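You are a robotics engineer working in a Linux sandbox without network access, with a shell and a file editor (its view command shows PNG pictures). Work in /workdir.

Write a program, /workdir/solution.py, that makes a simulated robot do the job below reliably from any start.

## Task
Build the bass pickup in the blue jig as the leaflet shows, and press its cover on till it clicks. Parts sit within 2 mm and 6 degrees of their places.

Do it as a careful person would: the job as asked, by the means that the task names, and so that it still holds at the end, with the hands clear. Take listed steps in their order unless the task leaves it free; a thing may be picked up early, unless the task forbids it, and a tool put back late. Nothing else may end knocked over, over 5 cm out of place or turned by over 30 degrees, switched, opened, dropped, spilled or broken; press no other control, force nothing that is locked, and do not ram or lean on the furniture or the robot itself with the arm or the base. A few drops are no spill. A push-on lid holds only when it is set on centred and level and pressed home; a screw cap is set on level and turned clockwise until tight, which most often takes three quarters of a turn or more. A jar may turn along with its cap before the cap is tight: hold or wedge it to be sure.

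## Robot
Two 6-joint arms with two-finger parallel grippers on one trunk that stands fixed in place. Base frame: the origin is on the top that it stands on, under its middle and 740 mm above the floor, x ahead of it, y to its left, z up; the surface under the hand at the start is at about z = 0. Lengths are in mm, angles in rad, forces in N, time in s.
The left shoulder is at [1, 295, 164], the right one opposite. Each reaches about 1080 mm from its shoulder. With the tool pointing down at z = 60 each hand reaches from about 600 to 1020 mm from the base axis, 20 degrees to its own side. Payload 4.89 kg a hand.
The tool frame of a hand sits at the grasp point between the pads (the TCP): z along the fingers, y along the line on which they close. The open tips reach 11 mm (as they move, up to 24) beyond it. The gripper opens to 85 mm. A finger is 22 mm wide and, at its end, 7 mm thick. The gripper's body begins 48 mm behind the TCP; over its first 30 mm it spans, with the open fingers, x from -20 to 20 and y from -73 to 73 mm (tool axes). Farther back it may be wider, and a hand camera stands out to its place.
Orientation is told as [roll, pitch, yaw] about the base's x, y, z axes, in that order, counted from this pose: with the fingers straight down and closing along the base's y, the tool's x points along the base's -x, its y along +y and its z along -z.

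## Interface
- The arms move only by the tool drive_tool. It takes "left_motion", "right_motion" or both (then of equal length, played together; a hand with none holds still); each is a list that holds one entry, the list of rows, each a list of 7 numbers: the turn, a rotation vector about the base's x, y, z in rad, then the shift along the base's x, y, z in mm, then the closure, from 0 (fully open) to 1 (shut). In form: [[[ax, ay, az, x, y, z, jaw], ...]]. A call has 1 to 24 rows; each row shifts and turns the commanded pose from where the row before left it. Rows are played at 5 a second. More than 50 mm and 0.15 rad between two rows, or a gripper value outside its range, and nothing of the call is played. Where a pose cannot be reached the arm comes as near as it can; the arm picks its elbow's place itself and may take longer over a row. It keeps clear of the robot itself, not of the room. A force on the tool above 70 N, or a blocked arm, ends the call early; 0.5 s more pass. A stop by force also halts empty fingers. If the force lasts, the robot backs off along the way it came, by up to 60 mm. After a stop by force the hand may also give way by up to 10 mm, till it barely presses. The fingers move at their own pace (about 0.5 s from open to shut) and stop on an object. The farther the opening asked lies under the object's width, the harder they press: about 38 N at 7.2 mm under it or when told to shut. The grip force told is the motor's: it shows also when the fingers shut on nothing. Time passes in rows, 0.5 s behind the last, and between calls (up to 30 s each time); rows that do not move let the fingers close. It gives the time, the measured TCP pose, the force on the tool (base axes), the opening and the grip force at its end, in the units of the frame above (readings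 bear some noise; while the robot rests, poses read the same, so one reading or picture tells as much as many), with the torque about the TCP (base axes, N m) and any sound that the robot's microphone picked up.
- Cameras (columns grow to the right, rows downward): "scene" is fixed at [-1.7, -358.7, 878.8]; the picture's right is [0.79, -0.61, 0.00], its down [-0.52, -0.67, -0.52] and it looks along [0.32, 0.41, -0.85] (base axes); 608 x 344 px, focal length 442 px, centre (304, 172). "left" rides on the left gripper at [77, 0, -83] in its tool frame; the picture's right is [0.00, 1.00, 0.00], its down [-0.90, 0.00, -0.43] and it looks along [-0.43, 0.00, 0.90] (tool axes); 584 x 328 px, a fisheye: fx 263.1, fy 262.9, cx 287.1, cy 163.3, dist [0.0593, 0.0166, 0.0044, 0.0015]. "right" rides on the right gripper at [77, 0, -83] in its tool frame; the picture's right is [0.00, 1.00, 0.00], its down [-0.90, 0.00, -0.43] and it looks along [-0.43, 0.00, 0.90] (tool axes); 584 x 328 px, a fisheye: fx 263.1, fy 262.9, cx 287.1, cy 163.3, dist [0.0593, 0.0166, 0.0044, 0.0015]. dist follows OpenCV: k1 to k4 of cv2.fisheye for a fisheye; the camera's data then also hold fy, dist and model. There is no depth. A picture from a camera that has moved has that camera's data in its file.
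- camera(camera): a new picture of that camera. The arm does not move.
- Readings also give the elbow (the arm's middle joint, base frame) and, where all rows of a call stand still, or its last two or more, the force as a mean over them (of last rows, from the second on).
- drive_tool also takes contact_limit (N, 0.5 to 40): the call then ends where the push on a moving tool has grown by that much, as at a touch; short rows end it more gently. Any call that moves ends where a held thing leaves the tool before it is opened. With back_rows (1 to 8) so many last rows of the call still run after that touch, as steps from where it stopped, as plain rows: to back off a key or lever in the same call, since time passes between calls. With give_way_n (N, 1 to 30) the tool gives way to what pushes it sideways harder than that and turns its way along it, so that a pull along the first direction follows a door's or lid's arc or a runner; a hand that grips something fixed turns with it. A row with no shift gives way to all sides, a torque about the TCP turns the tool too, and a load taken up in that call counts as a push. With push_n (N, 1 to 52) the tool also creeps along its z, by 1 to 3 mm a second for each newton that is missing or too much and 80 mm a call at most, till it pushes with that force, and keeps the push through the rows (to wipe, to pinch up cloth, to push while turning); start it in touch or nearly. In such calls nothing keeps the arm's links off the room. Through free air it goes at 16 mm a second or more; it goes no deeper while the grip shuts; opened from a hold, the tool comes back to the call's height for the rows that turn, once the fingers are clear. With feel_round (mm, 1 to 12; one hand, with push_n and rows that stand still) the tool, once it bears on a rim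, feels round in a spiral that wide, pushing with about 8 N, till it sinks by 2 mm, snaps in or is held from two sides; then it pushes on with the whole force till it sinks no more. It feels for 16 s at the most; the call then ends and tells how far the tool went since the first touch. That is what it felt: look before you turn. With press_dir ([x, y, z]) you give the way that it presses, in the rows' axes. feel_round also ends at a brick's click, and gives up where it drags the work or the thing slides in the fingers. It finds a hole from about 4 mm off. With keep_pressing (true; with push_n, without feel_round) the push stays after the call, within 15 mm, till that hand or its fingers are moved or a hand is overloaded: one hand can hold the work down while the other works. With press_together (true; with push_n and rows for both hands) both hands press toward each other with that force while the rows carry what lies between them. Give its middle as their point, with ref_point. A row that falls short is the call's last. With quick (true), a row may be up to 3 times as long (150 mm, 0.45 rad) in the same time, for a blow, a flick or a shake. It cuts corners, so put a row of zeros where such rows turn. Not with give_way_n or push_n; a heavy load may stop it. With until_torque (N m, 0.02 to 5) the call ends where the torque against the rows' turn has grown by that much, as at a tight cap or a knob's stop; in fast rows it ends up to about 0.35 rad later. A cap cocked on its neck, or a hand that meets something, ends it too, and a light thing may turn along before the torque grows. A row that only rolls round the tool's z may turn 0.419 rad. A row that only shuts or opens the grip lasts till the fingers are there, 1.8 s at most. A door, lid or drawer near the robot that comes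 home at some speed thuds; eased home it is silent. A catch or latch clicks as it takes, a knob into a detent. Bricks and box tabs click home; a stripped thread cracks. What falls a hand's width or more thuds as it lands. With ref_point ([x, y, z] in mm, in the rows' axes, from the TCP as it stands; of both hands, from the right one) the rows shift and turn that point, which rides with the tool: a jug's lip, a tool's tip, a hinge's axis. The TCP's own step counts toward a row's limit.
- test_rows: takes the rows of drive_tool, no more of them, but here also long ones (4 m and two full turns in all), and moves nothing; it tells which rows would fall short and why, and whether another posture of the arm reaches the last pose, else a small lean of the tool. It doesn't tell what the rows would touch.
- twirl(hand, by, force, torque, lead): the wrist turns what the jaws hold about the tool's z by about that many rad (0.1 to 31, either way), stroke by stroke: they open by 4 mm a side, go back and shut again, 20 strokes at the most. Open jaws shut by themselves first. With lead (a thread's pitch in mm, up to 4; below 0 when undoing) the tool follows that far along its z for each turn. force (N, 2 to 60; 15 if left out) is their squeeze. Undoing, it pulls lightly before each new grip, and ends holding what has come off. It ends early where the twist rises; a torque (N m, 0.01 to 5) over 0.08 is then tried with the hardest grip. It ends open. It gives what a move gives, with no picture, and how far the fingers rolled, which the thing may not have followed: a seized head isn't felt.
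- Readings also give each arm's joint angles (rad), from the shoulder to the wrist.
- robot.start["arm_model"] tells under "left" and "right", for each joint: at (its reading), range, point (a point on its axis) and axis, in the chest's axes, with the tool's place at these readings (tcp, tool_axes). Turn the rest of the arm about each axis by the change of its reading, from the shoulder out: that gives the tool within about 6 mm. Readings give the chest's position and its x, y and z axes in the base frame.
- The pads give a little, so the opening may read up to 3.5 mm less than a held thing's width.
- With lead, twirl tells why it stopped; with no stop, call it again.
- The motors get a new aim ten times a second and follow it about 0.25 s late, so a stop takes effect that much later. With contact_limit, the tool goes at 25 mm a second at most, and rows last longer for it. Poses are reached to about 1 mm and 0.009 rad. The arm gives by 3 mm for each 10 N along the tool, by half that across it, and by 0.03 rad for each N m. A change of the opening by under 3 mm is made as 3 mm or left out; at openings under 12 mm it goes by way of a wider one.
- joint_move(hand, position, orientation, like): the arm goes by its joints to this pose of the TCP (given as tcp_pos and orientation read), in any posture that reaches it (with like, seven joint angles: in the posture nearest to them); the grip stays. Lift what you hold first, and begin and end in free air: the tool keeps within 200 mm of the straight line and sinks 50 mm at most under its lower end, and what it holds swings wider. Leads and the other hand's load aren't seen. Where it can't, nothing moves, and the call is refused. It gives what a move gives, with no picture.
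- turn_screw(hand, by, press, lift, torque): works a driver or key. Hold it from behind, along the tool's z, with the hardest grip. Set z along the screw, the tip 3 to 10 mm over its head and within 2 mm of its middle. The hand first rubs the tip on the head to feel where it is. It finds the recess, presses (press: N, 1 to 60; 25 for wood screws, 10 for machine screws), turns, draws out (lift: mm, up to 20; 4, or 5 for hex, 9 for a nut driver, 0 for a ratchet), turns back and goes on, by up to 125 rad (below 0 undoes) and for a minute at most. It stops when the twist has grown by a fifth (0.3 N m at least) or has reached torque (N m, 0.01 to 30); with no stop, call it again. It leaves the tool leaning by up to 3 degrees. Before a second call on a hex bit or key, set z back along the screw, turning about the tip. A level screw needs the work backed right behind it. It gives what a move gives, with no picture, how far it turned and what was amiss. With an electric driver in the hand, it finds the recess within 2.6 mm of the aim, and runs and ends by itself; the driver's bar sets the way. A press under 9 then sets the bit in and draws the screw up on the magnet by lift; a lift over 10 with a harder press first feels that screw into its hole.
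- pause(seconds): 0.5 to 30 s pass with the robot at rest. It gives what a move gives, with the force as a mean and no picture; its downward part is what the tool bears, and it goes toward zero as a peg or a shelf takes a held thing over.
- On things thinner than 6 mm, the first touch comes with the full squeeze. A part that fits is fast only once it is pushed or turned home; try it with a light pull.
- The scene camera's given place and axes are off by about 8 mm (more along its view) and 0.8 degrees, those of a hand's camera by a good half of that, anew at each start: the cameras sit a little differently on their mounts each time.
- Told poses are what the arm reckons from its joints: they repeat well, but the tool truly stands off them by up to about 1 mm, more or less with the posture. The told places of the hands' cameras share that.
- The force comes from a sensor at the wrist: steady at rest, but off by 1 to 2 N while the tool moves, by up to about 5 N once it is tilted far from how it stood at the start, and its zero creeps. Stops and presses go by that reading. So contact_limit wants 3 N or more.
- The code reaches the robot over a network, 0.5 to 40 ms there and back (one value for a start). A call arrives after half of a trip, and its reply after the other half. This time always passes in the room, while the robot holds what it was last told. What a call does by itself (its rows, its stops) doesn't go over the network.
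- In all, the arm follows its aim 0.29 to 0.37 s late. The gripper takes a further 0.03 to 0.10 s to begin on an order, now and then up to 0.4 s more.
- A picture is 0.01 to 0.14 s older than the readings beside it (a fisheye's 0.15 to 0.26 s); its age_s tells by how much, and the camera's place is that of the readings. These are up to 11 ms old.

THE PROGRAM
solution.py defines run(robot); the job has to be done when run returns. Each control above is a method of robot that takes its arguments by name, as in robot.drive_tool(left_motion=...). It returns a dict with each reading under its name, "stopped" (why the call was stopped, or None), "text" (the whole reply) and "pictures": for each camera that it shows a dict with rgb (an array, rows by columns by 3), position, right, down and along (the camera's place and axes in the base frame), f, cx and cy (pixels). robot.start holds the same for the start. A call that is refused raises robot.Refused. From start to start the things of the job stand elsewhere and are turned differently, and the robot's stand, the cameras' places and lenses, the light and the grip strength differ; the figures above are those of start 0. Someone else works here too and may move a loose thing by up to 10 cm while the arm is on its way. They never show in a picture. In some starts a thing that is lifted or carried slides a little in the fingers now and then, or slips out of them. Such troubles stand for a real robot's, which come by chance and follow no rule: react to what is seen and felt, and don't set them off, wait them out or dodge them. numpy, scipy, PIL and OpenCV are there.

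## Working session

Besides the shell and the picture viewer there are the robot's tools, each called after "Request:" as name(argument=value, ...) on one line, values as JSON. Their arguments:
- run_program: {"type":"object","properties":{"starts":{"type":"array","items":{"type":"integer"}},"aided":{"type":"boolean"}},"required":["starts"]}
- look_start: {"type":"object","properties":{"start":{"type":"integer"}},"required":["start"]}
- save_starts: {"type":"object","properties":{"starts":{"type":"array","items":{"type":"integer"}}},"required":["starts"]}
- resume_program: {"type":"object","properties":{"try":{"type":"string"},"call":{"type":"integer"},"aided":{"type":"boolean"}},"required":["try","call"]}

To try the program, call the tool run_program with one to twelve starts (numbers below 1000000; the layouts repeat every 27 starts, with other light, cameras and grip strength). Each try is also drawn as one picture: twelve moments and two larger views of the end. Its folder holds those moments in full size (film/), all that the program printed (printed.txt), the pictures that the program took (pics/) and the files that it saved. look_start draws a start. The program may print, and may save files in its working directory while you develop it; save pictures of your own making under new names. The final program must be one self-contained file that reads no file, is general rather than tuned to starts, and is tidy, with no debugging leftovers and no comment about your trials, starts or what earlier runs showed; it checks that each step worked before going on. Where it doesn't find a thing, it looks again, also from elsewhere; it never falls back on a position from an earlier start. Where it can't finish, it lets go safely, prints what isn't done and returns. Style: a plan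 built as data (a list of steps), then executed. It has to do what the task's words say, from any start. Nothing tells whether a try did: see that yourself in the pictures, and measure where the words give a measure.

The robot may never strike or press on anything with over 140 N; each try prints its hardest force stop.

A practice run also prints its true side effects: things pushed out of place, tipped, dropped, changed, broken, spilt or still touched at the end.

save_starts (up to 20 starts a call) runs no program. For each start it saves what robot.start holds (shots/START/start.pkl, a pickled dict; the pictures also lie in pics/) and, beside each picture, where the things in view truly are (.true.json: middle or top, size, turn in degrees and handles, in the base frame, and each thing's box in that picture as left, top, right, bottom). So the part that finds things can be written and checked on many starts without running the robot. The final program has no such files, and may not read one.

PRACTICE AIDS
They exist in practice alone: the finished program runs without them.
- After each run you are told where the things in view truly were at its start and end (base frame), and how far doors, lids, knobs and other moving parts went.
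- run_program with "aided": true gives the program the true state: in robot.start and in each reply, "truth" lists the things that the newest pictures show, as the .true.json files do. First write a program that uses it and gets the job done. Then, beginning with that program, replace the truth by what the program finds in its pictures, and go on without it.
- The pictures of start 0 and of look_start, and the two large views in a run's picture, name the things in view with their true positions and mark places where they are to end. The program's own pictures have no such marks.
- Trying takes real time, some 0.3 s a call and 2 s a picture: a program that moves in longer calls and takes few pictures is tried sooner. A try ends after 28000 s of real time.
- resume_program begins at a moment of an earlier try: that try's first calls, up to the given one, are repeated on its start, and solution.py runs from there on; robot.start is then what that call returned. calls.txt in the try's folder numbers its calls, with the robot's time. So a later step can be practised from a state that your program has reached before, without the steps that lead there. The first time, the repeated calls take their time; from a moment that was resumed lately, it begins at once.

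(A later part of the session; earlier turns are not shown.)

```bash
cd /workdir && cat src/1_shapes.py src/2_vision.py
```

```text
"""Build the bass pickup in its blue jig, in the order of the leaflet, and click its cover on.

Parts are found by fitting their drawings to the edges in the hand cameras' pictures. PLAN, at the
end of this file, lists the steps; each is carried out and checked before the next one begins.

Lengths are in mm and angles in rad. A frame is a 4 x 4 matrix; a pose is the six numbers x, y, z,
roll, pitch, yaw. A part's frame lies in the middle of its underside, x along it and z up. A hand's
frame lies at the TCP with z up the fingers, y along their closing line and the camera toward -x.
"""
import contextlib
import copy
import functools
import itertools
import re
from collections import namedtuple
from dataclasses import dataclass

import cv2
import numpy as np
from numpy.linalg import inv, norm
from scipy import ndimage
from scipy.spatial.transform import Rotation


class Trouble(Exception):
    """Something did not work out; the step that met it may look again and retry."""


class Stuck(Exception):
    """The job cannot go on."""


# ---------------------------------------------------------------- frames

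def frame(x=0.0, y=0.0, z=0.0, roll=0.0, pitch=0.0, yaw=0.0):
    result = np.eye(4)
    result[:3, :3] = Rotation.from_euler("xyz", [roll, pitch, yaw]).as_matrix()
    result[:3, 3] = x, y, z
    return result


def wrap(angle, period=2 * np.pi):
    return (angle + period / 2) % period - period / 2


def pose_of(matrix, near_yaw=0.0):
    roll, pitch, yaw = Rotation.from_matrix(matrix[:3, :3]).as_euler("xyz")
    return np.r_[matrix[:3, 3], roll, pitch, near_yaw + wrap(yaw - near_yaw)]


def yaw_of(matrix):
    return np.arctan2(matrix[1, 0], matrix[0, 0])


def tilt_of(matrix):
    return np.arccos(np.clip(matrix[2, 2], -1, 1))


def levelled(matrix, z=0.0):
    return frame(*matrix[:2, 3], z, yaw=yaw_of(matrix))


def apply(matrix, points):
    """Points (n, 3) carried by one frame or by a stack of frames."""
    return np.asarray(points, float) @ np.swapaxes(matrix[..., :3, :3], -1, -2) + matrix[..., None, :3, 3]


def spot(matrix, point):
    return apply(matrix, [point])[0]


def nudge(step):
    """The frame (or stack of frames) of a shift and a rotation vector."""
    step = np.asarray(step, float)
    result = np.zeros(step.shape[:-1] + (4, 4))
    result[..., :3, :3] = Rotation.from_rotvec(step[..., 3:]).as_matrix()
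    result[..., :3, 3] = step[..., :3]
    result[..., 3, 3] = 1
    return result


def step_between(first, second):
    """The shift and rotation vector that lead from one frame to another, in the first one's axes."""
    change = inv(first) @ second
    return np.r_[change[:3, 3], Rotation.from_matrix(change[:3, :3]).as_rotvec()]


def unit(vectors):
    return vectors / (norm(vectors, axis=-1, keepdims=True) + 1e-12)


def raised(pose, by):
    return pose + [0, 0, by, 0, 0, 0]


# ---------------------------------------------------------------- drawings of the things

TRAY_TOP, RACK_TOP, BLOCK_TOP = 8.0, 12.5, 14.5
PLATE_SEAT, PLATE_THICK, SPACER_THICK, MAGNET_THICK, COIL_THICK, COVER_HIGH = 28.4, 1.8, 6.5, 6.1, 12.7, 22.0
PIN_X, PIN_TOP, PIN_RADIUS, ROW_Y, POLE_PITCH = 51.0, 20.5, 1.3, 12.5, 18.0
POLE_RADIUS, POLE_LONG, POLE_BEVEL = 4.75, 19.0, 0.7
POLE_XS = POLE_PITCH * np.arange(-2, 3)
SIDES = (-1, 1)
RACK_HOLES = np.array([(x, -205 + 32 * k) for x in (-105, -65) for k in range(-2, 3)], float)


def box(x, y, z):
    """A box from its three spans, each a pair of ends or half a width."""
    return np.array([(-span, span) if np.isscalar(span) else sorted(span) for span in (x, y, z)], float).T


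def samples(points, directions):
    """Rows of a point, the edge's direction there and a weight: the samples of one edge err alike,
    so that many count for little more than a few."""
    return np.c_[points, directions, np.full(len(points), 1 / (0.25 + 0.12 * len(points)))]


def line(start, end, spacing=2.5, trim=1.5):
    start, end = np.array(start, float), np.array(end, float)
    length = norm(end - start)
    along = (end - start) / length
    steps = np.linspace(trim, length - trim, max(2, round(length / spacing)))
    return samples(start + steps[:, None] * along, np.tile(along, (len(steps), 1)))


def rim(solid, z, spacing=2.5, trim=1.5):
    (x0, y0, _), (x1, y1, _) = solid
    corners = [(x0, y0, z), (x1, y0, z), (x1, y1, z), (x0, y1, z)]
    return np.vstack([line(corners[k - 1], corners[k], spacing, trim) for k in range(4)])


def ring(x, y, z, radius, count, arc=(0, 2 * np.pi)):
    turn = arc[0] + (np.arange(count) + 0.5) * (arc[1] - arc[0]) / count
    outward = np.c_[np.cos(turn), np.sin(turn), np.zeros(count)]
    return samples((x, y, z) + radius * outward, np.cross((0, 0, 1), outward))


@dataclass(eq=False)
class Shape:
    name: str
    boxes: list             # what it fills, to tell what it hides and what would touch it
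    edges: list = ()        # samples of the edges that show in a picture
    face: list = ()         # lines on its top that show its own colour
    holes: list = ()        # the mouths of its holes for pole pieces
    round: bool = False     # a cylinder about z, whose edges are drawn as seen from +x and above

    def __post_init__(self):
        self.boxes = np.array(self.boxes)
        self.edges = np.vstack(self.edges) if len(self.edges) else np.zeros((0, 7))
        self.face = np.vstack(self.face)[:, :3] if len(self.face) else np.zeros((0, 3))
        self.low, self.high = self.boxes[:, 0].min(0), self.boxes[:, 1].max(0)


def draw_jig():
    base, pad, top = box(85.1, 50.1, (0, 20)), box(49.9, 18.7, (20, 26.7)), 32.5
    boxes, edges = [base, pad], [rim(base, 20, 3.5, 3), rim(base, 0, 5, 3), rim(pad, pad[1, 2], 4)]
    for end in SIDES:
        boxes.append(box((63.3 * end, 67.7 * end), 34.6, (20, top)))
        edges += [line((63.3 * end, -30.1, z), (63.3 * end, 30.1, z)) for z in (20.5, top)]
        edges.append(line((67.7 * end, -34.6, top), (67.7 * end, 34.6, top), 4))
        for side in SIDES:
            boxes.append(box((40.6 * end, 63.3 * end), (30.1 * side, 34.6 * side), (20, top)))
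            edges += [line((40.6 * end, y * side, z), (63.3 * end, y * side, z), 3)
                      for y in (30.1, 34.6) for z in (20.2, top)]
    return Shape("jig", boxes, edges, [rim(box(77, 43, 0), 20, 12)])


def draw_plate():
    sheet = box(62, 29, (0, PLATE_THICK))
    pins = [box(PIN_RADIUS, PIN_RADIUS, (0, PIN_TOP)) + (PIN_X * end, ROW_Y * side, 0) for end in SIDES for side in SIDES]
    return Shape("baseplate", [sheet] + pins, [rim(sheet, PLATE_THICK, 2, 3)],
                 [rim(box(42, y, 0), PLATE_THICK, 8) for y in (8, 22)])


def draw_spacer():
    top = SPACER_THICK
    whole, slot = box(57, 12, (0, top)), box(44.6, 6.5, (0, top))
    boxes = [box(57, (6.5 * side, 12 * side), (0, top)) for side in SIDES]
    boxes += [box((44.6 * end, 57 * end), 12, (0, top)) for end in SIDES]
    edges = [rim(whole, top), rim(whole, 0, 4), rim(slot, top), rim(slot, 0, 4)]
    edges += [ring(PIN_X * end, 0, top, 1.7, 10) for end in SIDES]
    return Shape("spacer", boxes, edges, [rim(box(47, 9.2, 0), top, 5)])


def draw_magnet():
    top = MAGNET_THICK
    return Shape("magnet", [box(44, 6, (0, top))], [rim(box(44, 5.8, 0), top, 1.7)], [rim(box(40, 2, 0), top, 5)])


def draw_coil():
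    top = COIL_THICK
    whole = box(57, 12, (0, top))
    edges = [rim(whole, top)] + [ring(x, 0, top, 4.8, 16) for x in POLE_XS]
    edges += [ring(PIN_X * end, 0, top, 1.55, 8) for end in SIDES]
    return Shape("coil", [whole], edges, [rim(box(46, 8.5, 0), top, 5)], [(x, 0, top) for x in POLE_XS])


def draw_cover():
    whole = box(61.2, 28.3, (0, COVER_HIGH))
    edges = [rim(whole, COVER_HIGH), rim(whole, 0, 4)]
    edges += [ring(x, ROW_Y * side, COVER_HIGH, 5.45, 12) for x in POLE_XS for side in SIDES]
    return Shape("cover", [whole], edges, [rim(box(50, y, 0), COVER_HIGH, 8) for y in (2, 23)])


def draw_pole(outline_only=False):
    """Unlike the other parts, a pole piece has its frame in its very middle."""
    half, radius, bevel = POLE_LONG / 2, POLE_RADIUS, POLE_BEVEL
    top = (8, (np.pi - 1.1, np.pi + 1.1)) if outline_only else (20,)
    edges = [ring(0, 0, half - bevel / 2, radius - bevel / 2, *top),
             ring(0, 0, bevel / 2 - half, radius - bevel / 2, 8, (-1.3, 1.3))]
    edges += [line((0, radius * side, -half), (0, radius * side, half), 2.2, 2) for side in SIDES]
    return Shape("pole piece", [box(radius, radius, half)], edges, [ring(0, 0, half, 2, 6)], round=True)


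def draw_trays():
    """Both trays, in the bench's frame: midway between them, x away from the robot."""
    trays = [box(135, (120 * side, 290 * side), (-1, TRAY_TOP)) for side in SIDES]
    rack = box((-122, -48), (-284, -126), (0, RACK_TOP))
    edges = [rim(tray, z, 6, 4) for tray in trays for z in (0, TRAY_TOP)]
    edges += [rim(rack, z, 6, 4) for z in (TRAY_TOP, RACK_TOP)]
    edges += [ring(x, y, RACK_TOP, 5.0, 12) for x, y in RACK_HOLES]
    return Shape("trays", trays + [rack], edges, holes=[(x, y, RACK_TOP) for x, y in RACK_HOLES])


JIG, PLATE, SPACER, MAGNET = draw_jig(), draw_plate(), draw_spacer(), draw_magnet()
COIL, COVER, POLE, TRAYS = draw_coil(), draw_cover(), draw_pole(), draw_trays()
POLE_OUTLINE = draw_pole(outline_only=True)

# What stands round the trays, in the bench's frame: the wall, its shelf, the cabinet, the leaflet.
FURNITURE = Shape("furniture", [box((385, 500), 1200, (0, 1200)), box((140, 500), 1200, (545, 640)),
                                box((-600, 115), (-1200, -690), (0, 290))])
LEAFLET = Shape("leaflet", [box((0, 200), 214, (0, 320))])
LEAFLET_FRAME = frame(x=132, pitch=0.5)
BENCH_TOP = Shape("bench", [box(2000, 2000, (-50, 0))])
TRUNK = Shape("trunk", [box((-100, 70), 50, (0, 135))])
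ARM_FOOT = Shape("arm's foot", [box(x, y, (0, 90)) for x, y in ((76, 30), (58, 58), (30, 76))])


@dataclass(eq=False)
class Thing:
    shape: Shape
    frame: np.ndarray
    views: list = ()        # close pictures of it where it is now

    @property
    def position(self):
        return self.frame[:3, 3]


def width_of(shape):
    return shape.high[1] - shape.low[1]


def tip_reach(opening):
    """How far the finger tips stand beyond the TCP."""
    return np.interp(opening, [17, 25, 34, 51, 68, 85], [24.4, 24.2, 23.4, 20.9, 16.8, 11.0])


def finger_boxes(opening):
    half, tip = opening / 2, -tip_reach(opening)
    sections = [(11, (half, half + 7.2), (tip, tip + 38)),
                (8, (half + 7, half + 11), (tip + 10, tip + 38)),
                (8, (half + 7, half + 16), (tip + 24, tip + 38)),
                (20, (max(half - 10, 6), half + 24), (tip + 38, tip + 52)),
                (20, (6, half + 36), (tip + 52, 48)),
                (20, (0, half + 36), (48, 60))]
    return [box(x, np.array(y) * side, z) for x, y, z in sections for side in SIDES]


@functools.cache
def swept_tips(width, opening):
    """Points on the finger tips, both at an opening and shut to a width."""
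    points = skin(finger_boxes(width)[:2] + finger_boxes(opening)[:2], 4)
    return points[points[:, 2] < 0]


@functools.cache
def hand_skin(opening):
    """Points on a hand, its camera and its wrist."""
    fingers = finger_boxes(opening)
    body = [box(20, 64 + opening / 9, (48, 90)), box(40, 42, (78, 150)), box((-104, -40), 24, (70, 120))]
    return np.vstack([skin(fingers[:2], 4), skin(fingers[2:6], 7), skin(fingers[6:] + body, 14),
                      skin([box(42, 42, (150, 280))], 30)])


def skin(boxes, spacing):
    """Points spread over the faces of boxes."""
    points = []
    for low, high in boxes:
        ticks = [np.linspace(a, b, int(np.ceil((b - a) / spacing)) + 1) for a, b in zip(low, high)]
        grid = np.stack(np.meshgrid(*ticks), -1).reshape(-1, 3)
        points.append(grid[((grid == low) | (grid == high)).any(1)])
    return np.vstack(points)


def gaps(points, things, limit=30.0):
    """For each point the distance to the nearest thing, below zero inside one, `limit` at most."""
    result = np.full(len(points), limit)
    for thing in things:
        local = apply(inv(thing.frame), points)
        near = np.flatnonzero(((local > thing.shape.low - limit) & (local < thing.shape.high + limit)).all(1))
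        if len(near):
            low, high = thing.shape.boxes[:, 0], thing.shape.boxes[:, 1]
            out = np.maximum(low - local[near, None], local[near, None] - high)
            distance = norm(np.maximum(out, 0), axis=2) + np.minimum(out.max(2), 0)
            result[near] = np.minimum(result[near], distance.min(1))
    return result


def hidden(points, eye, things):
    """Which points lie behind one of the things, seen from the eye."""
    result = np.zeros(len(points), bool)
    for thing in things:
        back = inv(thing.frame)
        start = apply(back, points)[:, None]
        way = spot(back, eye) - start
        way[abs(way) < 1e-9] = 1e-9
        first = (thing.shape.boxes[:, 0] + 0.2 - start) / way
        second = (thing.shape.boxes[:, 1] - 0.2 - start) / way
        enter, leave = np.minimum(first, second).max(2), np.maximum(first, second).min(2)
        result |= ((enter < leave) & (leave > 0) & (enter < 1)).any(1)
    return result


# ---------------------------------------------------------------- pictures

def camera_frame(picture):
    result = np.eye(4)
    axes = np.array([picture["right"], picture["down"], picture["along"]], float).T
    result[:3, :3] = Rotation.from_matrix(axes).as_matrix()
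    result[:3, 3] = picture["position"]
    return result


def tint_of(picture):
    """The colour cast of a camera, from the greys in one of its pictures."""
    logs = np.log(cv2.GaussianBlur(np.asarray(picture["rgb"], np.float32), (0, 0), 1) + 1).reshape(-1, 3)
    logs = logs[(logs.min(1) > 3.5) & (logs.max(1) < 5.5)]
    casts, tint = logs - logs.mean(1, keepdims=True), np.zeros(3, np.float32)
    for radius in (0.25, 0.1, 0.06):
        tint = np.median(np.vstack([[tint], casts[norm(casts - tint, axis=1) < radius]]), 0)
    return np.exp(tint)


class View:
    """A picture with its lens, its place and the hand that shows in it."""

    def __init__(self, picture, arm=None, opening=85.0):
        self.rgb = np.asarray(picture["rgb"], np.float32)
        self.focal = np.array([picture["f"], picture.get("fy", picture["f"])])
        self.centre = np.array([picture["cx"], picture["cy"]])
        self.bend = np.array(picture["dist"]) if picture.get("model") == "fisheye" else None
        self.told, self.arm, self.fingers = camera_frame(picture), arm, []
        self.slack = np.eye(4)
        self.edge_maps, self.outlines_only = {}, False
        if arm is not None:
            self.rgb = np.minimum(self.rgb / arm.tint, 255 / arm.tint.max())
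            self.hand = self.told @ inv(arm.camera)
            grown = np.array(finger_boxes(opening)) + np.array([-1.0, 1.0])[:, None] * [1.2, 0.3, 1.2]
            self.fingers = [Thing(Shape("fingers", grown), self.hand)]

    @property
    def frame(self):
        return self.told if self.arm is None else self.told @ self.arm.mount @ self.slack
< truncated lines 365-436 >
...ls):
                ends = [tuple(int(16 * v) for v in pixel + 4 * side * normal[::-1] * [-1, 1]) for side in SIDES]
                cv2.line(known, *ends, (normal[0] ** 2 - normal[1] ** 2, 2 * normal[0] * normal[1]), 3, shift=4)
        edges = self.edge_map(0) * (1 - cv2.dilate(blind, np.ones((5, 5))))[..., None]
        result = copy.copy(self)
        result.edge_maps = {0: edges * ((unit(edges) * known).sum(2, keepdims=True) < 0.7)}
        return result


def edge_map(rgb):
    """For each pixel an edge's doubled direction, of length 1 for a clear edge and 0 for none."""
    image = cv2.GaussianBlur(np.log(rgb + 25), (0, 0), 0.8)
    across, down = (cv2.Sobel(image, -1, dx, 1 - dx, scale=1 / 8) for dx in (1, 0))
    doubled = np.dstack([(across ** 2 - down ** 2).sum(2), 2 * (across * down).sum(2)])
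    return doubled / (norm(doubled, axis=2, keepdims=True) + 0.035 ** 2)


def facing(shape, frames, eye):
    """The frames of a round shape turned about its axis, and end for end, to face the eye."""
    if not shape.round:
        return frames
    toward = eye - frames[..., :3, 3]
    axis = frames[..., :3, 2] * np.sign((frames[..., :3, 2] * toward).sum(-1, keepdims=True))
    side = unit(np.cross(axis, toward))
    result = frames.copy()
    result[..., :3, :3] = np.stack([np.cross(side, axis), side, axis], -1)
    return result


def trace(view, frames, edges):
    """Edge samples as points in space, as pixels and as unit normals in the picture."""
    points = apply(frames, edges[:, :3])
    pixels = view.project(points)
    along = unit(view.project(apply(frames, edges[:, :3] + 0.1 * edges[:, 3:6])) - pixels)
    return points, pixels, along[..., ::-1] * [-1, 1]


def visible_edges(thing, view, others):
    place = facing(thing.shape, thing.frame, view.eye)
    screens = [other for other in others if other is not thing] + ([] if thing.shape.round else [thing])
    points = apply(place, thing.shape.edges[:, :3])
    shown = view.shows(points, screens)
    if view.outlines_only:
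        shown &= ~hidden(2 * points - view.eye, view.eye, [thing])
    return thing.shape.edges[shown], place


def find_edges(view, pixels, normals, reach):
    """How far along each normal the picture's edge lies, and how clear it is (0 to 1)."""
    offsets = np.arange(-reach - 1, reach + 1.01, 0.25)
    along = normals[:, ::-1] * [-1, 1]
    profile = np.mean([view.sample((pixels + side * along)[:, None] + normals[:, None] * offsets[:, None],
                                   how=cv2.INTER_CUBIC) for side in (-1.2, 0, 1.2)], 0)
    slope, offsets = norm(profile[:, 6:] - profile[:, :-6], axis=2) / 1.5, offsets[3:-3]
    peaks = (slope[:, 1:-1] >= slope[:, :-2]) & (slope[:, 1:-1] > slope[:, 2:])
    merit = peaks * slope[:, 1:-1] * np.exp(-0.5 * (offsets[1:-1] / reach) ** 2)
    best, rows = merit.argmax(1) + 1, np.arange(len(pixels))
    before, top, after = (slope[rows, best + k] for k in (-1, 0, 1))
    fine = np.clip(0.5 * (before - after) / np.minimum(before - 2 * top + after, -1e-6), -1, 1)
    level = top / (norm(profile[rows, best + 3], axis=1) + 60)
    return offsets[best] + 0.25 * fine, np.clip((level - 0.015) / 0.035, 0, 1) * (merit.max(1) > 0)


def crowded(pixels, normals, all_pixels, all_normals):
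    """Which samples have a parallel edge so near that the two blur into one."""
    apart = all_pixels[None] - pixels[:, None]
    across = abs((apart * normals[:, None]).sum(2))
    parallel = abs(normals @ all_normals.T) > 0.96
    return (parallel & (across > 0.5) & (across < 2.4) & (norm(apart, axis=2) < 7)).any(1)


def measure(group, view, others, reach):
    """Compare the drawings of things with a picture: points, their misses in pixels, weights and
    the change of each miss with a shift of its point."""
    traced = []
    for thing in group:
        edges, place = visible_edges(thing, view, [*group, *others])
        traced.append((*trace(view, place, edges), edges[:, 6]))
    points, pixels, normals, shares = (np.concatenate(column) for column in zip(*traced))
    if not len(points):
        return points, np.zeros(0), np.zeros(0), points
    miss, weight = find_edges(view, pixels, normals, reach)
    weight = weight * shares * np.where(crowded(pixels, normals, pixels, normals), 0.3, 1)
    slopes = np.stack([((view.project(points + 0.01 * axis) - pixels) * normals).sum(1) / 0.01
                       for axis in np.eye(3)], 1)
    return points, miss, weight, slopes


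def levers(place, points, slopes):
    """How the misses change as the points are nudged in the axes of a frame."""
    return np.hstack([slopes @ place[:3, :3], np.cross(points - place[:3, 3], slopes) @ place[:3, :3]])


def trust(miss, weight, reach):
    return weight / (1 + (miss / max(0.4, reach / 4)) ** 2)


def fit(group, views, spread, others=(), reaches=(2.5, 2, 1.5, 1.25, 1.25), expected=None):
    """Move things, as one piece, onto the edges in the pictures. `spread` tells how far the first
    may lie from where it is expected, along and about its own axes."""
    lead = group[0]
    expected = lead.frame if expected is None else expected
    stiffness = 1 / np.array(spread, float) ** 2
    for reach in reaches:
        matrix, vector = np.diag(stiffness), stiffness * step_between(lead.frame, expected)
        for view in views:
            points, miss, weight, slopes = measure(group, view, others, reach)
            rows = levers(lead.frame, points, slopes)
            weighted = rows.T * trust(miss, weight, reach)
            matrix, vector = matrix + weighted @ rows, vector + weighted @ miss
        shift(group, lead.frame @ nudge(np.linalg.solve(matrix, vector)))


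def shift(group, new_frame):
    """Put the first thing of a group at a new frame and take the others along."""
    change = new_frame @ inv(group[0].frame)
    for thing in group:
        thing.frame = change @ thing.frame


def agreement(group, views, others=(), within=1.0):
    """The share of the visible edges of things that the pictures bear out to within some pixels, on
    their poorer way: lengthwise or crosswise."""
    found, count = np.zeros(2), np.zeros(2)
    for thing, view in itertools.product(group, views):
        edges, place = visible_edges(thing, view, others)
        if len(edges):
            _, pixels, normals = trace(view, place, edges)
            miss, weight = find_edges(view, pixels, normals, within + 0.5)
            parallel = edge_support(view, pixels[None], normals[None], 0)[0] > 0.1
            found += ((abs(miss) < within) * np.minimum(2 * weight, 1) * parallel) @ edges[:, 3:5] ** 2
            count += (edges[:, 3:5] ** 2).sum(0)
    return (found / np.maximum(count, 0.25 * (group[0].shape.edges[:, 3:5] ** 2).sum(0))).min()


def edge_support(view, pixels, normals, blur):
    doubled = view.sample(pixels, view.edge_map(blur))
    return (doubled[..., 0] * (normals[..., 0] ** 2 - normals[..., 1] ** 2)
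            + doubled[..., 1] * 2 * normals[..., 0] * normals[..., 1])


def support(thing, frames, views, others, blur, most=120):
    """For each of many frames near a thing's own, how well its edges would lie on the pictures'."""
    total = np.zeros(len(frames))
    for view in views:
        edges, _ = visible_edges(thing, view, others)
        if len(edges):
            picked = edges[np.linspace(0, len(edges) - 1, min(most, len(edges))).astype(int)]
            _, pixels, normals = trace(view, facing(thing.shape, frames, view.eye), picked)
            total += edge_support(view, pixels, normals, blur) @ picked[:, 6] * len(edges) / len(picked)
    return total


def home_in(thing, views, spread, others=(), rounds=4, tries=700):
    """Search round a thing's frame, ever more narrowly, for the one that the pictures support best."""
    random = np.random.default_rng(0)
    spread = np.array(spread, float)
    middle, scatter = np.zeros(6), np.diag(spread ** 2)
    for blur in np.geomspace(2.0, 0.7, rounds).round(1):
        steps = random.multivariate_normal(middle, scatter, tries)
        steps[0] = middle
        merit = support(thing, thing.frame @ nudge(steps), views, others, blur)
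        best = steps[np.argsort(-merit)[:tries // 35]]
        middle = best[0]
        scatter = (best - middle).T @ (best - middle) / len(best) + np.diag((0.04 * spread) ** 2)
    thing.frame = thing.frame @ nudge(middle)


def calibrate(arm, views, targets, others, reaches):
    """Find how the camera truly sits on its mount, from views of things that stand on the bench."""
    stiffness = 1 / np.r_[[8, 8, 8, 0.02, 0.02, 0.02], np.tile([20, 20, 0.01, 1e-5, 1e-5, 0.1], len(targets)),
                          np.tile([0.3, 0.3, 0.3, 0.0012, 0.0012, 0.0012], len(views))] ** 2
    for reach in reaches:
        state = np.concatenate([step_between(np.eye(4), arm.mount), np.zeros(6 * len(targets))]
                               + [step_between(np.eye(4), view.slack) for view in views])
        matrix, vector = np.diag(stiffness), -stiffness * state
        for (k, view), (j, target) in itertools.product(enumerate(views), enumerate(targets)):
            points, miss, weight, slopes = measure([target], view, [*targets, *others], reach)
            rows = np.zeros((len(points), len(state) // 6, 6))
            rows[:, 0] = -levers(view.frame, points, slopes)
            rows[:, 1 + j] = levers(target.frame, points, slopes)
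            rows[:, 1 + len(targets) + k] = rows[:, 0] * (reach <= 4)
            rows = rows.reshape(len(points), len(state))
            weighted = rows.T * trust(miss, weight, reach)
            matrix, vector = matrix + weighted @ rows, vector + weighted @ miss
        steps = iter(nudge(np.linalg.solve(matrix, vector).reshape(-1, 6)))
        arm.mount = arm.mount @ next(steps)
        for target in targets:
            target.frame = target.frame @ next(steps)
        for view in views:
            view.slack = view.slack @ next(steps)


class Chart:
    """A level grid, onto which pictures are laid to search them at a true scale."""

    def __init__(self, middle, half, cell):
        self.xs, self.ys = (np.arange(-h, h + cell / 2, cell) + m for m, h in zip(middle, half))
        self.cell = cell

    def points(self, z):
        x, y = np.meshgrid(self.xs, self.ys, indexing="ij")
        return np.dstack([x, y, np.full(x.shape, float(z))])

    def lay(self, view, z, things=()):
        """The picture as it would look from straight above, and where it tells anything."""
        points = self.points(z)
        coarse = points[::4, ::4]
        clear = view.shows(coarse.reshape(-1, 3), things).reshape(coarse.shape[:2])
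        clear = np.kron(ndimage.binary_erosion(clear, border_value=1), np.ones((4, 4), bool))
        return view.sample(view.project(points), how=cv2.INTER_CUBIC).clip(0, 255), clear[:len(self.xs), :len(self.ys)]

    def stamp(self, points, values, size):
        """A square kernel with values put at level offsets from its middle."""
        half = int(size / self.cell) + 2
        kernel = np.zeros((2 * half + 1, 2 * half + 1), np.float32)
        cells = np.round(points[:, :2] / self.cell).astype(int) + half
        np.add.at(kernel, tuple(cells.T), values)
        return kernel

    def peaks(self, merit, least, apart, most):
        """The cells of the highest separate peaks."""
        tops = (merit == ndimage.maximum_filter(merit, 2 * int(apart / self.cell) + 1)) & (merit > least)
        return sorted(zip(*np.nonzero(tops)), key=lambda cell: -merit[cell])[:most]


def slide(image, kernel):
    return cv2.filter2D(image, -1, kernel, borderType=cv2.BORDER_CONSTANT)


def match_outline(shape, view, chart, foot):
    """The likeliest level frames of a shape in one picture, by its top edges. Those that run
    crosswise count as much as those that run lengthwise, however few they are."""
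    top = np.bincount(np.round(shape.edges[:, 2]).astype(int)).argmax()
    edges = shape.edges[abs(shape.edges[:, 2] - top) < 1]
    weights = (edges[:, 3:5] ** 2 / (edges[:, 3:5] ** 2).sum(0)).mean(1)
    image, clear = chart.lay(view, foot + top)
    doubled = cv2.GaussianBlur(edge_map(image), (0, 0), 1.0) * clear[..., None]
    size, yaws, merits = norm(edges[:, :2], axis=1).max(), np.arange(0, np.pi, 0.06), []
    for yaw in yaws:
        points = apply(frame(yaw=yaw), edges[:, :3])
        turn = 2 * (np.arctan2(edges[:, 4], edges[:, 3]) + yaw)
        merits.append(slide(doubled[..., 0], chart.stamp(points, np.cos(turn) * weights, size))
                      - slide(doubled[..., 1], chart.stamp(points, np.sin(turn) * weights, size)))
    merit, best = np.max(merits, 0), np.argmax(merits, 0)
    return [(merit[i, j], frame(chart.xs[i], chart.ys[j], foot, yaw=yaws[best[i, j]]))
            for i, j in chart.peaks(merit, 0.2, 10, 8)]


def find_trays(views):
    """The bench's frame, roughly, from where the pictures show two wooden trays; else None."""
    chart = Chart((380, 0), (330, 750), 5)
    wood, seen = 0, 0
    for view in views:
        image, clear = chart.lay(view, TRAY_TOP)
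        red, green, blue = np.moveaxis(np.log(image + 5), 2, 0)
        warm = red - blue - np.percentile((red - blue)[clear], 35) if clear.any() else red * 0
        wood = wood + clear * ((warm > 0.35) & (green - blue > 0.45 * (red - blue)))
        seen = seen + clear
    vote = (np.minimum(1.5 * wood / np.maximum(seen, 1), 1) - 0.3 * (seen > 0)).astype(np.float32)
    grid = Chart((0, 0), (160, 315), 5).points(TRAY_TOP - 1).reshape(-1, 3)
    gap = gaps(grid, [Thing(TRAYS, np.eye(4))])
    values = np.where(gap < 0, 1.0, np.where(gap < 25, -1.0, 0.0)) / (gap < 0).sum()
    merit = slide(vote, chart.stamp(grid, values, 320))
    merit[chart.xs < 220] = 0
    for i, j in chart.peaks(merit, 0.25, 100, 1):
        return frame(chart.xs[i], chart.ys[j])
    return None




def find_blue_jig(views, chart, screens):
    """The jig's frame, give or take half a turn, from where the pictures show its blue; else None."""
    views = [view.blueness() for view in views]
    blue, seen = 0, 0
    for image, clear in (chart.lay(view, 15, screens) for view in views):
        blue, seen = blue + clear * (image[..., 0] / 127.5 - 1), seen + clear
    vote = (blue / np.maximum(seen, 1)).astype(np.float32)
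    grid = Chart((0, 0), (110, 75), chart.cell).points(0).reshape(-1, 3)
    out = (abs(grid[:, :2]) - JIG.high[:2]).max(1)
    margin, around = (out < -2) & (out > -18), (out > 6) & (out < 22)
    values, yaws = (margin / margin.sum() - around / around.sum()) / 2, np.arange(0, np.pi, 0.06)
    merits = [slide(vote, chart.stamp(apply(frame(yaw=yaw), grid), values, 140)) for yaw in yaws]
    for i, j in chart.peaks(np.max(merits, 0), 0.72, 100, 1):
        jig = Thing(JIG, frame(chart.xs[i], chart.ys[j], yaw=yaws[np.argmax(merits, 0)[i, j]]))
        fit([jig], views, (8, 8, 0.01, 1e-5, 1e-5, 0.08), screens, (12, 8, 6, 4, 3))
        return jig.frame
    return None
```

```bash
cd /workdir && sed -n 36,118p src/2_vision.py
```

```text
            self.fingers = [Thing(Shape("fingers", grown), self.hand)]

    @property
    def frame(self):
        return self.told if self.arm is None else self.told @ self.arm.mount @ self.slack

    @property
    def eye(self):
        return self.frame[:3, 3]

    def middle(self):
        """The point of the bench in the middle of the part of the picture that no finger hides."""
        way = self.frame[:3, :3] @ [0, -0.15, 1]
        return self.eye - way * self.eye[2] / min(way[2], -0.5)

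    def project(self, points):
        place = self.frame
        local = (points - place[:3, 3]) @ place[:3, :3]
        aside = np.hypot(local[..., 0], local[..., 1]) + 1e-9
        angle = np.arctan2(aside, local[..., 2])
        if self.bend is None:
            radius = np.tan(np.minimum(angle, 1.4))
        else:
            radius = angle * (1 + angle ** 2 * np.polyval(self.bend[::-1], angle ** 2))
        return local[..., :2] * (radius / aside)[..., None] * self.focal + self.centre

    def inside(self, pixels, border=4):
        size = np.array(self.rgb.shape[1::-1])
        within = ((pixels > border) & (pixels < size - 1 - border)).all(-1)
        return within if self.bend is None else within & (norm(pixels - self.centre, axis=-1) < 300)

    def shows(self, points, things=()):
        return self.inside(self.project(points)) & ~hidden(points, self.eye, [*things, *self.fingers])

    def sample(self, pixels, image=None, how=cv2.INTER_LINEAR):
        """The picture's values at a table of pixels."""
        return cv2.remap(self.rgb if image is None else image, pixels.astype(np.float32), None, how,
                         borderMode=cv2.BORDER_REPLICATE)

    def edge_map(self, blur):
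        if blur not in self.edge_maps:
            self.edge_maps[blur] = cv2.GaussianBlur(self.edge_map(0), (0, 0), blur) if blur else edge_map(self.rgb)
        return self.edge_maps[blur]

    def colours(self):
        """The logarithms of the red, the green and the blue."""
        return np.moveaxis(np.log(cv2.GaussianBlur(self.rgb, (0, 0), 1) + 8), 2, 0)

    def redness(self):
        red, green, blue = self.colours()
        return (red - green > 0.42) & (green - blue < 0.3 * (red - green))

    def blueness(self):
        """The same picture in black and white: white where it is blue."""
        red, _, blue = self.colours()
        result = copy.copy(self)
        result.rgb = np.dstack([np.interp(blue - red, [0.08, 0.2], [0, 255]).astype(np.float32)] * 3)
        result.edge_maps, result.outlines_only = {}, True
        return result

    def without(self, grounds, things):
        """The same picture, blind to the cloth, to things and to the known edges and empty holes of
        what they lie on."""
        blind = cv2.morphologyEx(self.redness().astype(np.uint8), cv2.MORPH_OPEN, np.ones((5, 5)))
        for thing in [*things, *self.fingers]:
            for solid in thing.shape.boxes if thing not in grounds else ():
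                pixels = self.project(apply(thing.frame, skin([solid], 15)))
                cv2.fillConvexPoly(blind, cv2.convexHull(pixels.round().astype(np.int32)), 1)
        known = np.zeros(blind.shape + (2,), np.float32)
        for ground in grounds:
            for hole in ground.shape.holes:
                _, pixels, normals = trace(self, ground.frame, ring(*hole, POLE_RADIUS + 0.15, 16))
                clear = edge_support(self, pixels + np.array([-1, 0, 1])[:, None, None] * normals, normals, 0).max(0)
                if ndimage.uniform_filter1d(clear, 4, mode="wrap").min() > 0.5:
                    cv2.fillConvexPoly(blind, cv2.convexHull(pixels.round().astype(np.int32)), 1)
            _, pixels, normals = trace(self, ground.frame, visible_edges(ground, self, grounds[1:])[0])
            for pixel, normal in zip(pixels, normals):
                ends = [tuple(int(16 * v) for v in pixel + 4 * side * normal[::-1] * [-1, 1]) for side in SIDES]
                cv2.line(known, *ends, (normal[0] ** 2 - normal[1] ** 2, 2 * normal[0] * normal[1]), 3, shift=4)
        edges = self.edge_map(0) * (1 - cv2.dilate(blind, np.ones((5, 5))))[..., None]
        result = copy.copy(self)
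        result.edge_maps = {0: edges * ((unit(edges) * known).sum(2, keepdims=True) < 0.7)}
        return result
```

```bash
cd /workdir && cat src/3_motion.py
```

```text
# ---------------------------------------------------------------- moving the arms

JAW_SPAN = 85.0
ELBOW_MOST = 2.70       # folded farther, an arm meets its own shoulder
WORK_HIGH = 215.0       # up to this height of the TCP, a wrist passes under the shelf
UNSEEN_TOP = 42.0       # loose parts that were not noticed stay below this


class Arm:
    """One arm: its joints, its camera, where it was last told to be and what it holds."""

    def __init__(self, name, start):
        self.name = name
        model = start["arm_model"][name]
        chest = frame(*start["chest position"])
        chest[:3, :3] = np.array(start["chest axes"]).T
        joints = [k for k, axis in enumerate(model["axis"]) if any(axis)]
        self.rest, self.range = np.array(model["at"])[joints], np.array(model["range"])[joints]
        self.range[2, 1] = min(self.range[2, 1], ELBOW_MOST + 0.05)
        self.points = apply(chest, np.array(model["point"])[joints])
        self.axes = unit(np.array(model["axis"])[joints]) @ chest[:3, :3].T
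        self.rest_hand = frame(*model["tcp"])
        self.rest_hand[:3, :3] = Rotation.from_matrix(np.array(model["tool_axes"]).T * [-1, 1, -1]).as_matrix()
        self.rest_hand = chest @ self.rest_hand
        self.aim = np.r_[start[name + "_tcp_pos"], start[name + "_orientation"]]
        self.opening = JAW_SPAN
        self.camera = inv(frame(*self.aim)) @ camera_frame(start["pictures"][name])
        self.tint, self.pictures = tint_of(start["pictures"][name]), 1
        self.mount, self.calibrated, self.parked = np.eye(4), False, False
        self.held, self.span = None, 0.0        # what it holds, and how wide that is
        self.grip = self.taken = np.eye(4)      # the held thing in the hand's frame: now and as taken
        self.middle = 0.0       # where along the hand's y its camera sees the pads meet

    def forward(self, angles):
        """The joints' points and axes, and the hand's frame."""
        turns = Rotation.from_rotvec(self.axes * (angles - self.rest)[:, None]).as_matrix()
        turn, offset, points, axes = np.eye(3), np.zeros(3), [], []
        for point, axis, own in zip(self.points, self.axes, turns):
            points.append(turn @ point + offset)
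            axes.append(turn @ axis)
            turn = turn @ own
            offset = points[-1] - turn @ point
        hand = np.eye(4)
        hand[:3, :3], hand[:3, 3] = turn, offset
        return np.array(points), np.array(axes), hand @ self.rest_hand

    def solve(self, pose):
        """The joint angles for a pose, with its yaw taken as it is wound; None if out of range."""
        goal, angles = frame(*pose), self.rest.copy()
        wrist, rest_wrist = (spot(hand, (0, 0, 240)) - self.points[0] for hand in (goal, self.rest_hand))
        swing = wrap(np.arctan2(wrist[1], wrist[0]) - np.arctan2(rest_wrist[1], rest_wrist[0]))
        angles[0] += swing * self.axes[0, 2]
        angles[-1] += (pose[5] - yaw_of(self.rest_hand) - swing) * self.axes[-1, 2]
        for _ in range(25):
            points, axes, hand = self.forward(angles)
            turn = Rotation.from_matrix(goal[:3, :3] @ hand[:3, :3].T).as_rotvec()
            error = np.r_[goal[:3, 3] - hand[:3, 3], 200 * turn]
            if norm(error) < 1:
                return angles if self.leeway(angles) > 0.05 else None
            rows = np.hstack([np.cross(axes, hand[:3, 3] - points), 200 * axes]).T
            change = np.linalg.solve(rows.T @ rows + 100 * np.eye(6), rows.T @ error)
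            angles = angles + change / max(1, abs(change).max() / 0.4)
        return None

    def leeway(self, angles):
        """How far the joints are from their ends, and the elbow and wrist from lying straight."""
        return min((angles - self.range[:, 0]).min(), (self.range[:, 1] - angles).min(),
                   angles[2] - 0.3, abs(np.sin(angles[4])) - 0.25)

    def links(self, angles):
        """Points along the forearm and the wrist, which are some 60 mm thick round them."""
        points, axes, hand = self.forward(angles)
        elbow, first, second, third = points[2:]
        chain = [elbow, first, second, second + axes[4] * ((third - second) @ axes[4]), spot(hand, (0, 0, 190))]
        return np.vstack([np.linspace(a, b, 6) for a, b in zip(chain, chain[1:])])

    def skin(self, opening):
        """Points on the hand and on what it holds, in the hand's frame."""
        held = [apply(self.grip, skin(self.held.shape.boxes, 8))] if self.held else []
        return np.vstack([hand_skin(opening)] + held)


def between(first, second, step, turn):
    """Poses from the first (left out) to the second, no farther apart than a step and a turn."""
    change = second - first
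    count = max(1, int(np.ceil(max(norm(change[:3]) / step, abs(change[3:]).sum() / turn))))
    return [first + change * k / count for k in range(1, count + 1)]


def rows_through(poses, opening):
    rows = []
    for first, second in zip(poses, poses[1:]):
        turn = Rotation.from_euler("xyz", second[3:]) * Rotation.from_euler("xyz", first[3:]).inv()
        turn = turn.as_rotvec() * (abs(second[3:] - first[3:]).max() > 1e-9)
        rows.append([*map(float, turn), *map(float, second[:3] - first[:3]), 1 - float(opening) / JAW_SPAN])
    return rows


class Rig:
    """The robot, and the room as far as it is known: plans ways through it and drives them."""

    def __init__(self, robot):
        self.robot, self.reading = robot, robot.start
        self.arms = {name: Arm(name, robot.start) for name in ("right", "left")}
        self.bench = self.leaflet = None
        self.body = [Thing(TRUNK, np.eye(4))] + [Thing(ARM_FOOT, frame(*arm.points[0, :2])) for arm in self.arms.values()]
        self.room = []
        self.loose = []
        self.clicked = False

    def set_bench(self, place):
        self.bench, self.leaflet = Thing(TRAYS, place), Thing(LEAFLET, place @ LEAFLET_FRAME)
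        self.room = [self.bench, self.leaflet, Thing(FURNITURE, place), Thing(BENCH_TOP, place)]

    def obstacles(self, *but):
        held = [arm.held for arm in self.arms.values()]
        return [thing for thing in self.room + self.body + self.loose if thing not in but and thing not in held]

    def pose(self, arm):
        told = frame(*self.reading[arm.name + "_tcp_pos"], *self.reading[arm.name + "_orientation"])
        return pose_of(told, arm.aim[5])

    def force(self, arm):
        return np.array(self.reading[arm.name + "_contact_force"])

    def width(self, arm):
        return self.reading[arm.name + "_width"]

    def drive(self, arm, *goals, step=45.0, turn=0.14, opening=None, settle=0, **options):
        """Go straight from goal to goal. Tells whether the way was gone to its end."""
        arm.opening = arm.opening if opening is None else float(np.clip(opening, 0, JAW_SPAN))
        arm.parked = False
        poses = [arm.aim]
        for goal in goals:
            poses += between(poses[-1], np.array(goal, float), step, turn)
        poses += [poses[-1]] * settle
        while len(poses) > 1:
            part, poses = poses[:25], poses[24:]
            self.reading = self.robot.drive_tool(**{arm.name + "_motion": [rows_through(part, arm.opening)]},
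                                                 **options)
            self.clicked |= bool(re.search("heard:.*(snap|click)", self.reading["text"]))
            reached, stopped = self.pose(arm), self.reading["stopped"] or ""
            if arm.held:
                arm.held.frame = frame(*reached) @ arm.grip
                if "left the tool" in stopped or self.width(arm) < arm.span - 4.5:
                    arm.aim, name, arm.held = reached, arm.held.shape.name, None
                    raise Trouble(f"the {name} slipped out of the fingers")
            if "row's line" in stopped:
                dense = np.vstack([np.linspace(a, b, 200) for a, b in zip(part, part[1:])])
                arm.aim = dense[norm((dense - reached) * [1, 1, 1, 50, 50, 50], axis=1).argmin()]
                return False
            if stopped or "out of reach" in self.reading["text"] or "push_n" in options:
                arm.aim = reached
                return False
            arm.aim = part[-1].copy()
            if norm(self.force(arm)) < 2:
                arm.aim += 0.3 * (reached - part[-1])
        return True

    def creep(self, arm, *goals, force=4.0, step=1.5, settle=1):
        """Go slowly from goal to goal. Tells whether the hand met no such force."""
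        return self.drive(arm, *goals, step=step, contact_limit=force, settle=settle)

    def set_opening(self, arm, opening):
        self.drive(arm, arm.aim, opening=opening)

    def look(self, arm):
        """Take a picture. Where the camera is told to ride on the hand is averaged over all of them."""
        picture = self.robot.camera(camera=arm.name)["pictures"][arm.name]
        arm.pictures += 1
        change = step_between(frame(*self.pose(arm)) @ arm.camera, camera_frame(picture))
        arm.camera = arm.camera @ nudge(change / arm.pictures)
        return View(picture, arm, self.width(arm))

    def clearance(self, points, poses, things):
        return gaps(np.vstack([apply(frame(*pose), points) for pose in poses]), things).min()

    def reaches(self, arm, pose):
        """Whether the joints allow a pose with the forearm and wrist clear of the room."""
        angles = arm.solve(pose)
        return angles is not None and gaps(arm.links(angles), self.room, 80.0).min() > 68

    def short_rows(self, arm, poses):
        """The rows of a way that the robot itself finds out of reach, counted back from the last."""
        rows = rows_through([arm.aim] + list(poses), arm.opening)
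        try:
            text = self.robot.test_rows(**{arm.name + "_motion": [rows]})["text"]
        except self.robot.Refused:
            return [len(rows)]
        listed = re.search(r"short: row ([\d, ]+)", text)
        return [len(rows) - int(row) for row in re.findall(r"\d+", listed[1])] if listed else [len(rows)] * ("short" in text)

    def route(self, arm, goal, opening, then=()):
        """A free way to a goal: up, across (if need be by the middle of the bench) and down."""
        points, things = arm.skin(max(opening, self.width(arm))), self.obstacles()
        if not all(self.reaches(arm, pose) for pose in (goal, *then)):
            return None
        middle = (arm.aim + goal) / 2
        hub = np.r_[self.bench.position[0] + 10, middle[1], 0, 0, 0, middle[5]]
        for height, vias in itertools.product((0, 95, 130, 170, WORK_HIGH), ([], [hub])):
            ends = [np.r_[pose[:2], max(pose[2], height), pose[3:]] for pose in (arm.aim, goal)]
            level = ends[:1] + [raised(via, (ends[0][2] + ends[1][2]) / 2) for via in vias] + ends[1:]
            across = [pose for a, b in zip(level, level[1:]) for pose in between(a, b, 25, 0.2)]
            lowest = min(apply(frame(*pose), points)[:, 2].min() for pose in ends + across)
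            if lowest < UNSEEN_TOP or self.clearance(points, across, things) < 10:
                continue
            if self.clearance(arm.skin(opening), between(ends[1], goal, 15, 1), things) < 1:
                return None
            if not all(self.reaches(arm, pose) for pose in across[::2]):
                continue
            way = [pose for pose, before in zip(level + [goal], [arm.aim] + level) if norm(pose - before) > 1e-6] or [goal]
            poses = [arm.aim] + way + list(then)
            short = self.short_rows(arm, [pose for a, b in zip(poses, poses[1:]) for pose in between(a, b, 200, 0.7)])
            if not short:
                return way
            if min(short) <= len(then):
                return None
        return None

    def travel(self, arm, goal, opening=None, then=()):
        """Go to a goal by a free way, if there is one that also allows the poses after it."""
        opening = arm.opening if opening is None else opening
        self.park(next(other for other in self.arms.values() if other is not arm))
        if arm.aim[2] > WORK_HIGH + 80:
            self.drive(arm, np.r_[arm.aim[:2], WORK_HIGH, arm.aim[3:]])
        way = self.route(arm, goal, self.width(arm) if arm.held else opening, then)
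        if way is None:
            return False
        if not self.drive(arm, *way, opening=opening, step=35 if arm.held else 48, settle=2):
            raise Trouble(f"the {arm.name} arm was stopped on its way")
        return True

    def park(self, arm):
        """Lift an arm high up before its own shoulder, where the other one can pass under it."""
        if arm.parked:
            return
        base = arm.points[0]
        goal = np.array([base[0] + 255, base[1] - 135 * np.sign(base[1]), 500, 0, 0, 0])
        near = np.r_[goal[:2], max(arm.aim[2], WORK_HIGH), goal[3:]]
        way = self.route(arm, near, self.width(arm)) if self.room and arm.aim[2] < WORK_HIGH else None
        if not self.drive(arm, *(way or [np.r_[arm.aim[:2], near[2], arm.aim[3:]], near]), goal):
            raise Trouble(f"the {arm.name} arm could not be parked")
        arm.parked = True

    def windings(self, arm, place):
        """The poses of a hand's frame, one for each way to wind the wrist to it."""
        pose = pose_of(place)
        return [pose + [0, 0, 0, 0, 0, turns * 2 * np.pi] for turns in (-1, 0, 1)
                if abs(pose[5] + turns * 2 * np.pi) < 4.7]

    def face(self, arm, point, distance, yaw, pitch):
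        """Bring a point into the free part of the camera's picture, as nearly in the way asked as
        the room allows. Tells whether it allows any way."""
        choices = sorted(itertools.product(np.arange(-4, 5) * np.pi / 4, (0, -0.25, 0.3, -0.55, 0.6), (1, 1.25, 1.6)),
                         key=lambda c: 0.5 * abs(c[0]) + 2 * abs(c[1]) + 2.5 * (c[2] - 1))
        opening = arm.opening if arm.held else JAW_SPAN
        points = arm.skin(opening)
        for turn, lean, farther in choices:
            place = frame(*point, pitch=pitch + lean, yaw=yaw + turn)
            place = place @ frame(*(-arm.camera[:3, 3] - distance * farther * np.array([0.247, 0, -0.969])))
            for pose in sorted(self.windings(arm, place), key=lambda p: abs(p[5] - arm.aim[5])):
                if self.clearance(points, [pose], self.obstacles()) > 12 and self.travel(arm, pose, opening):
                    return True
        return False
```

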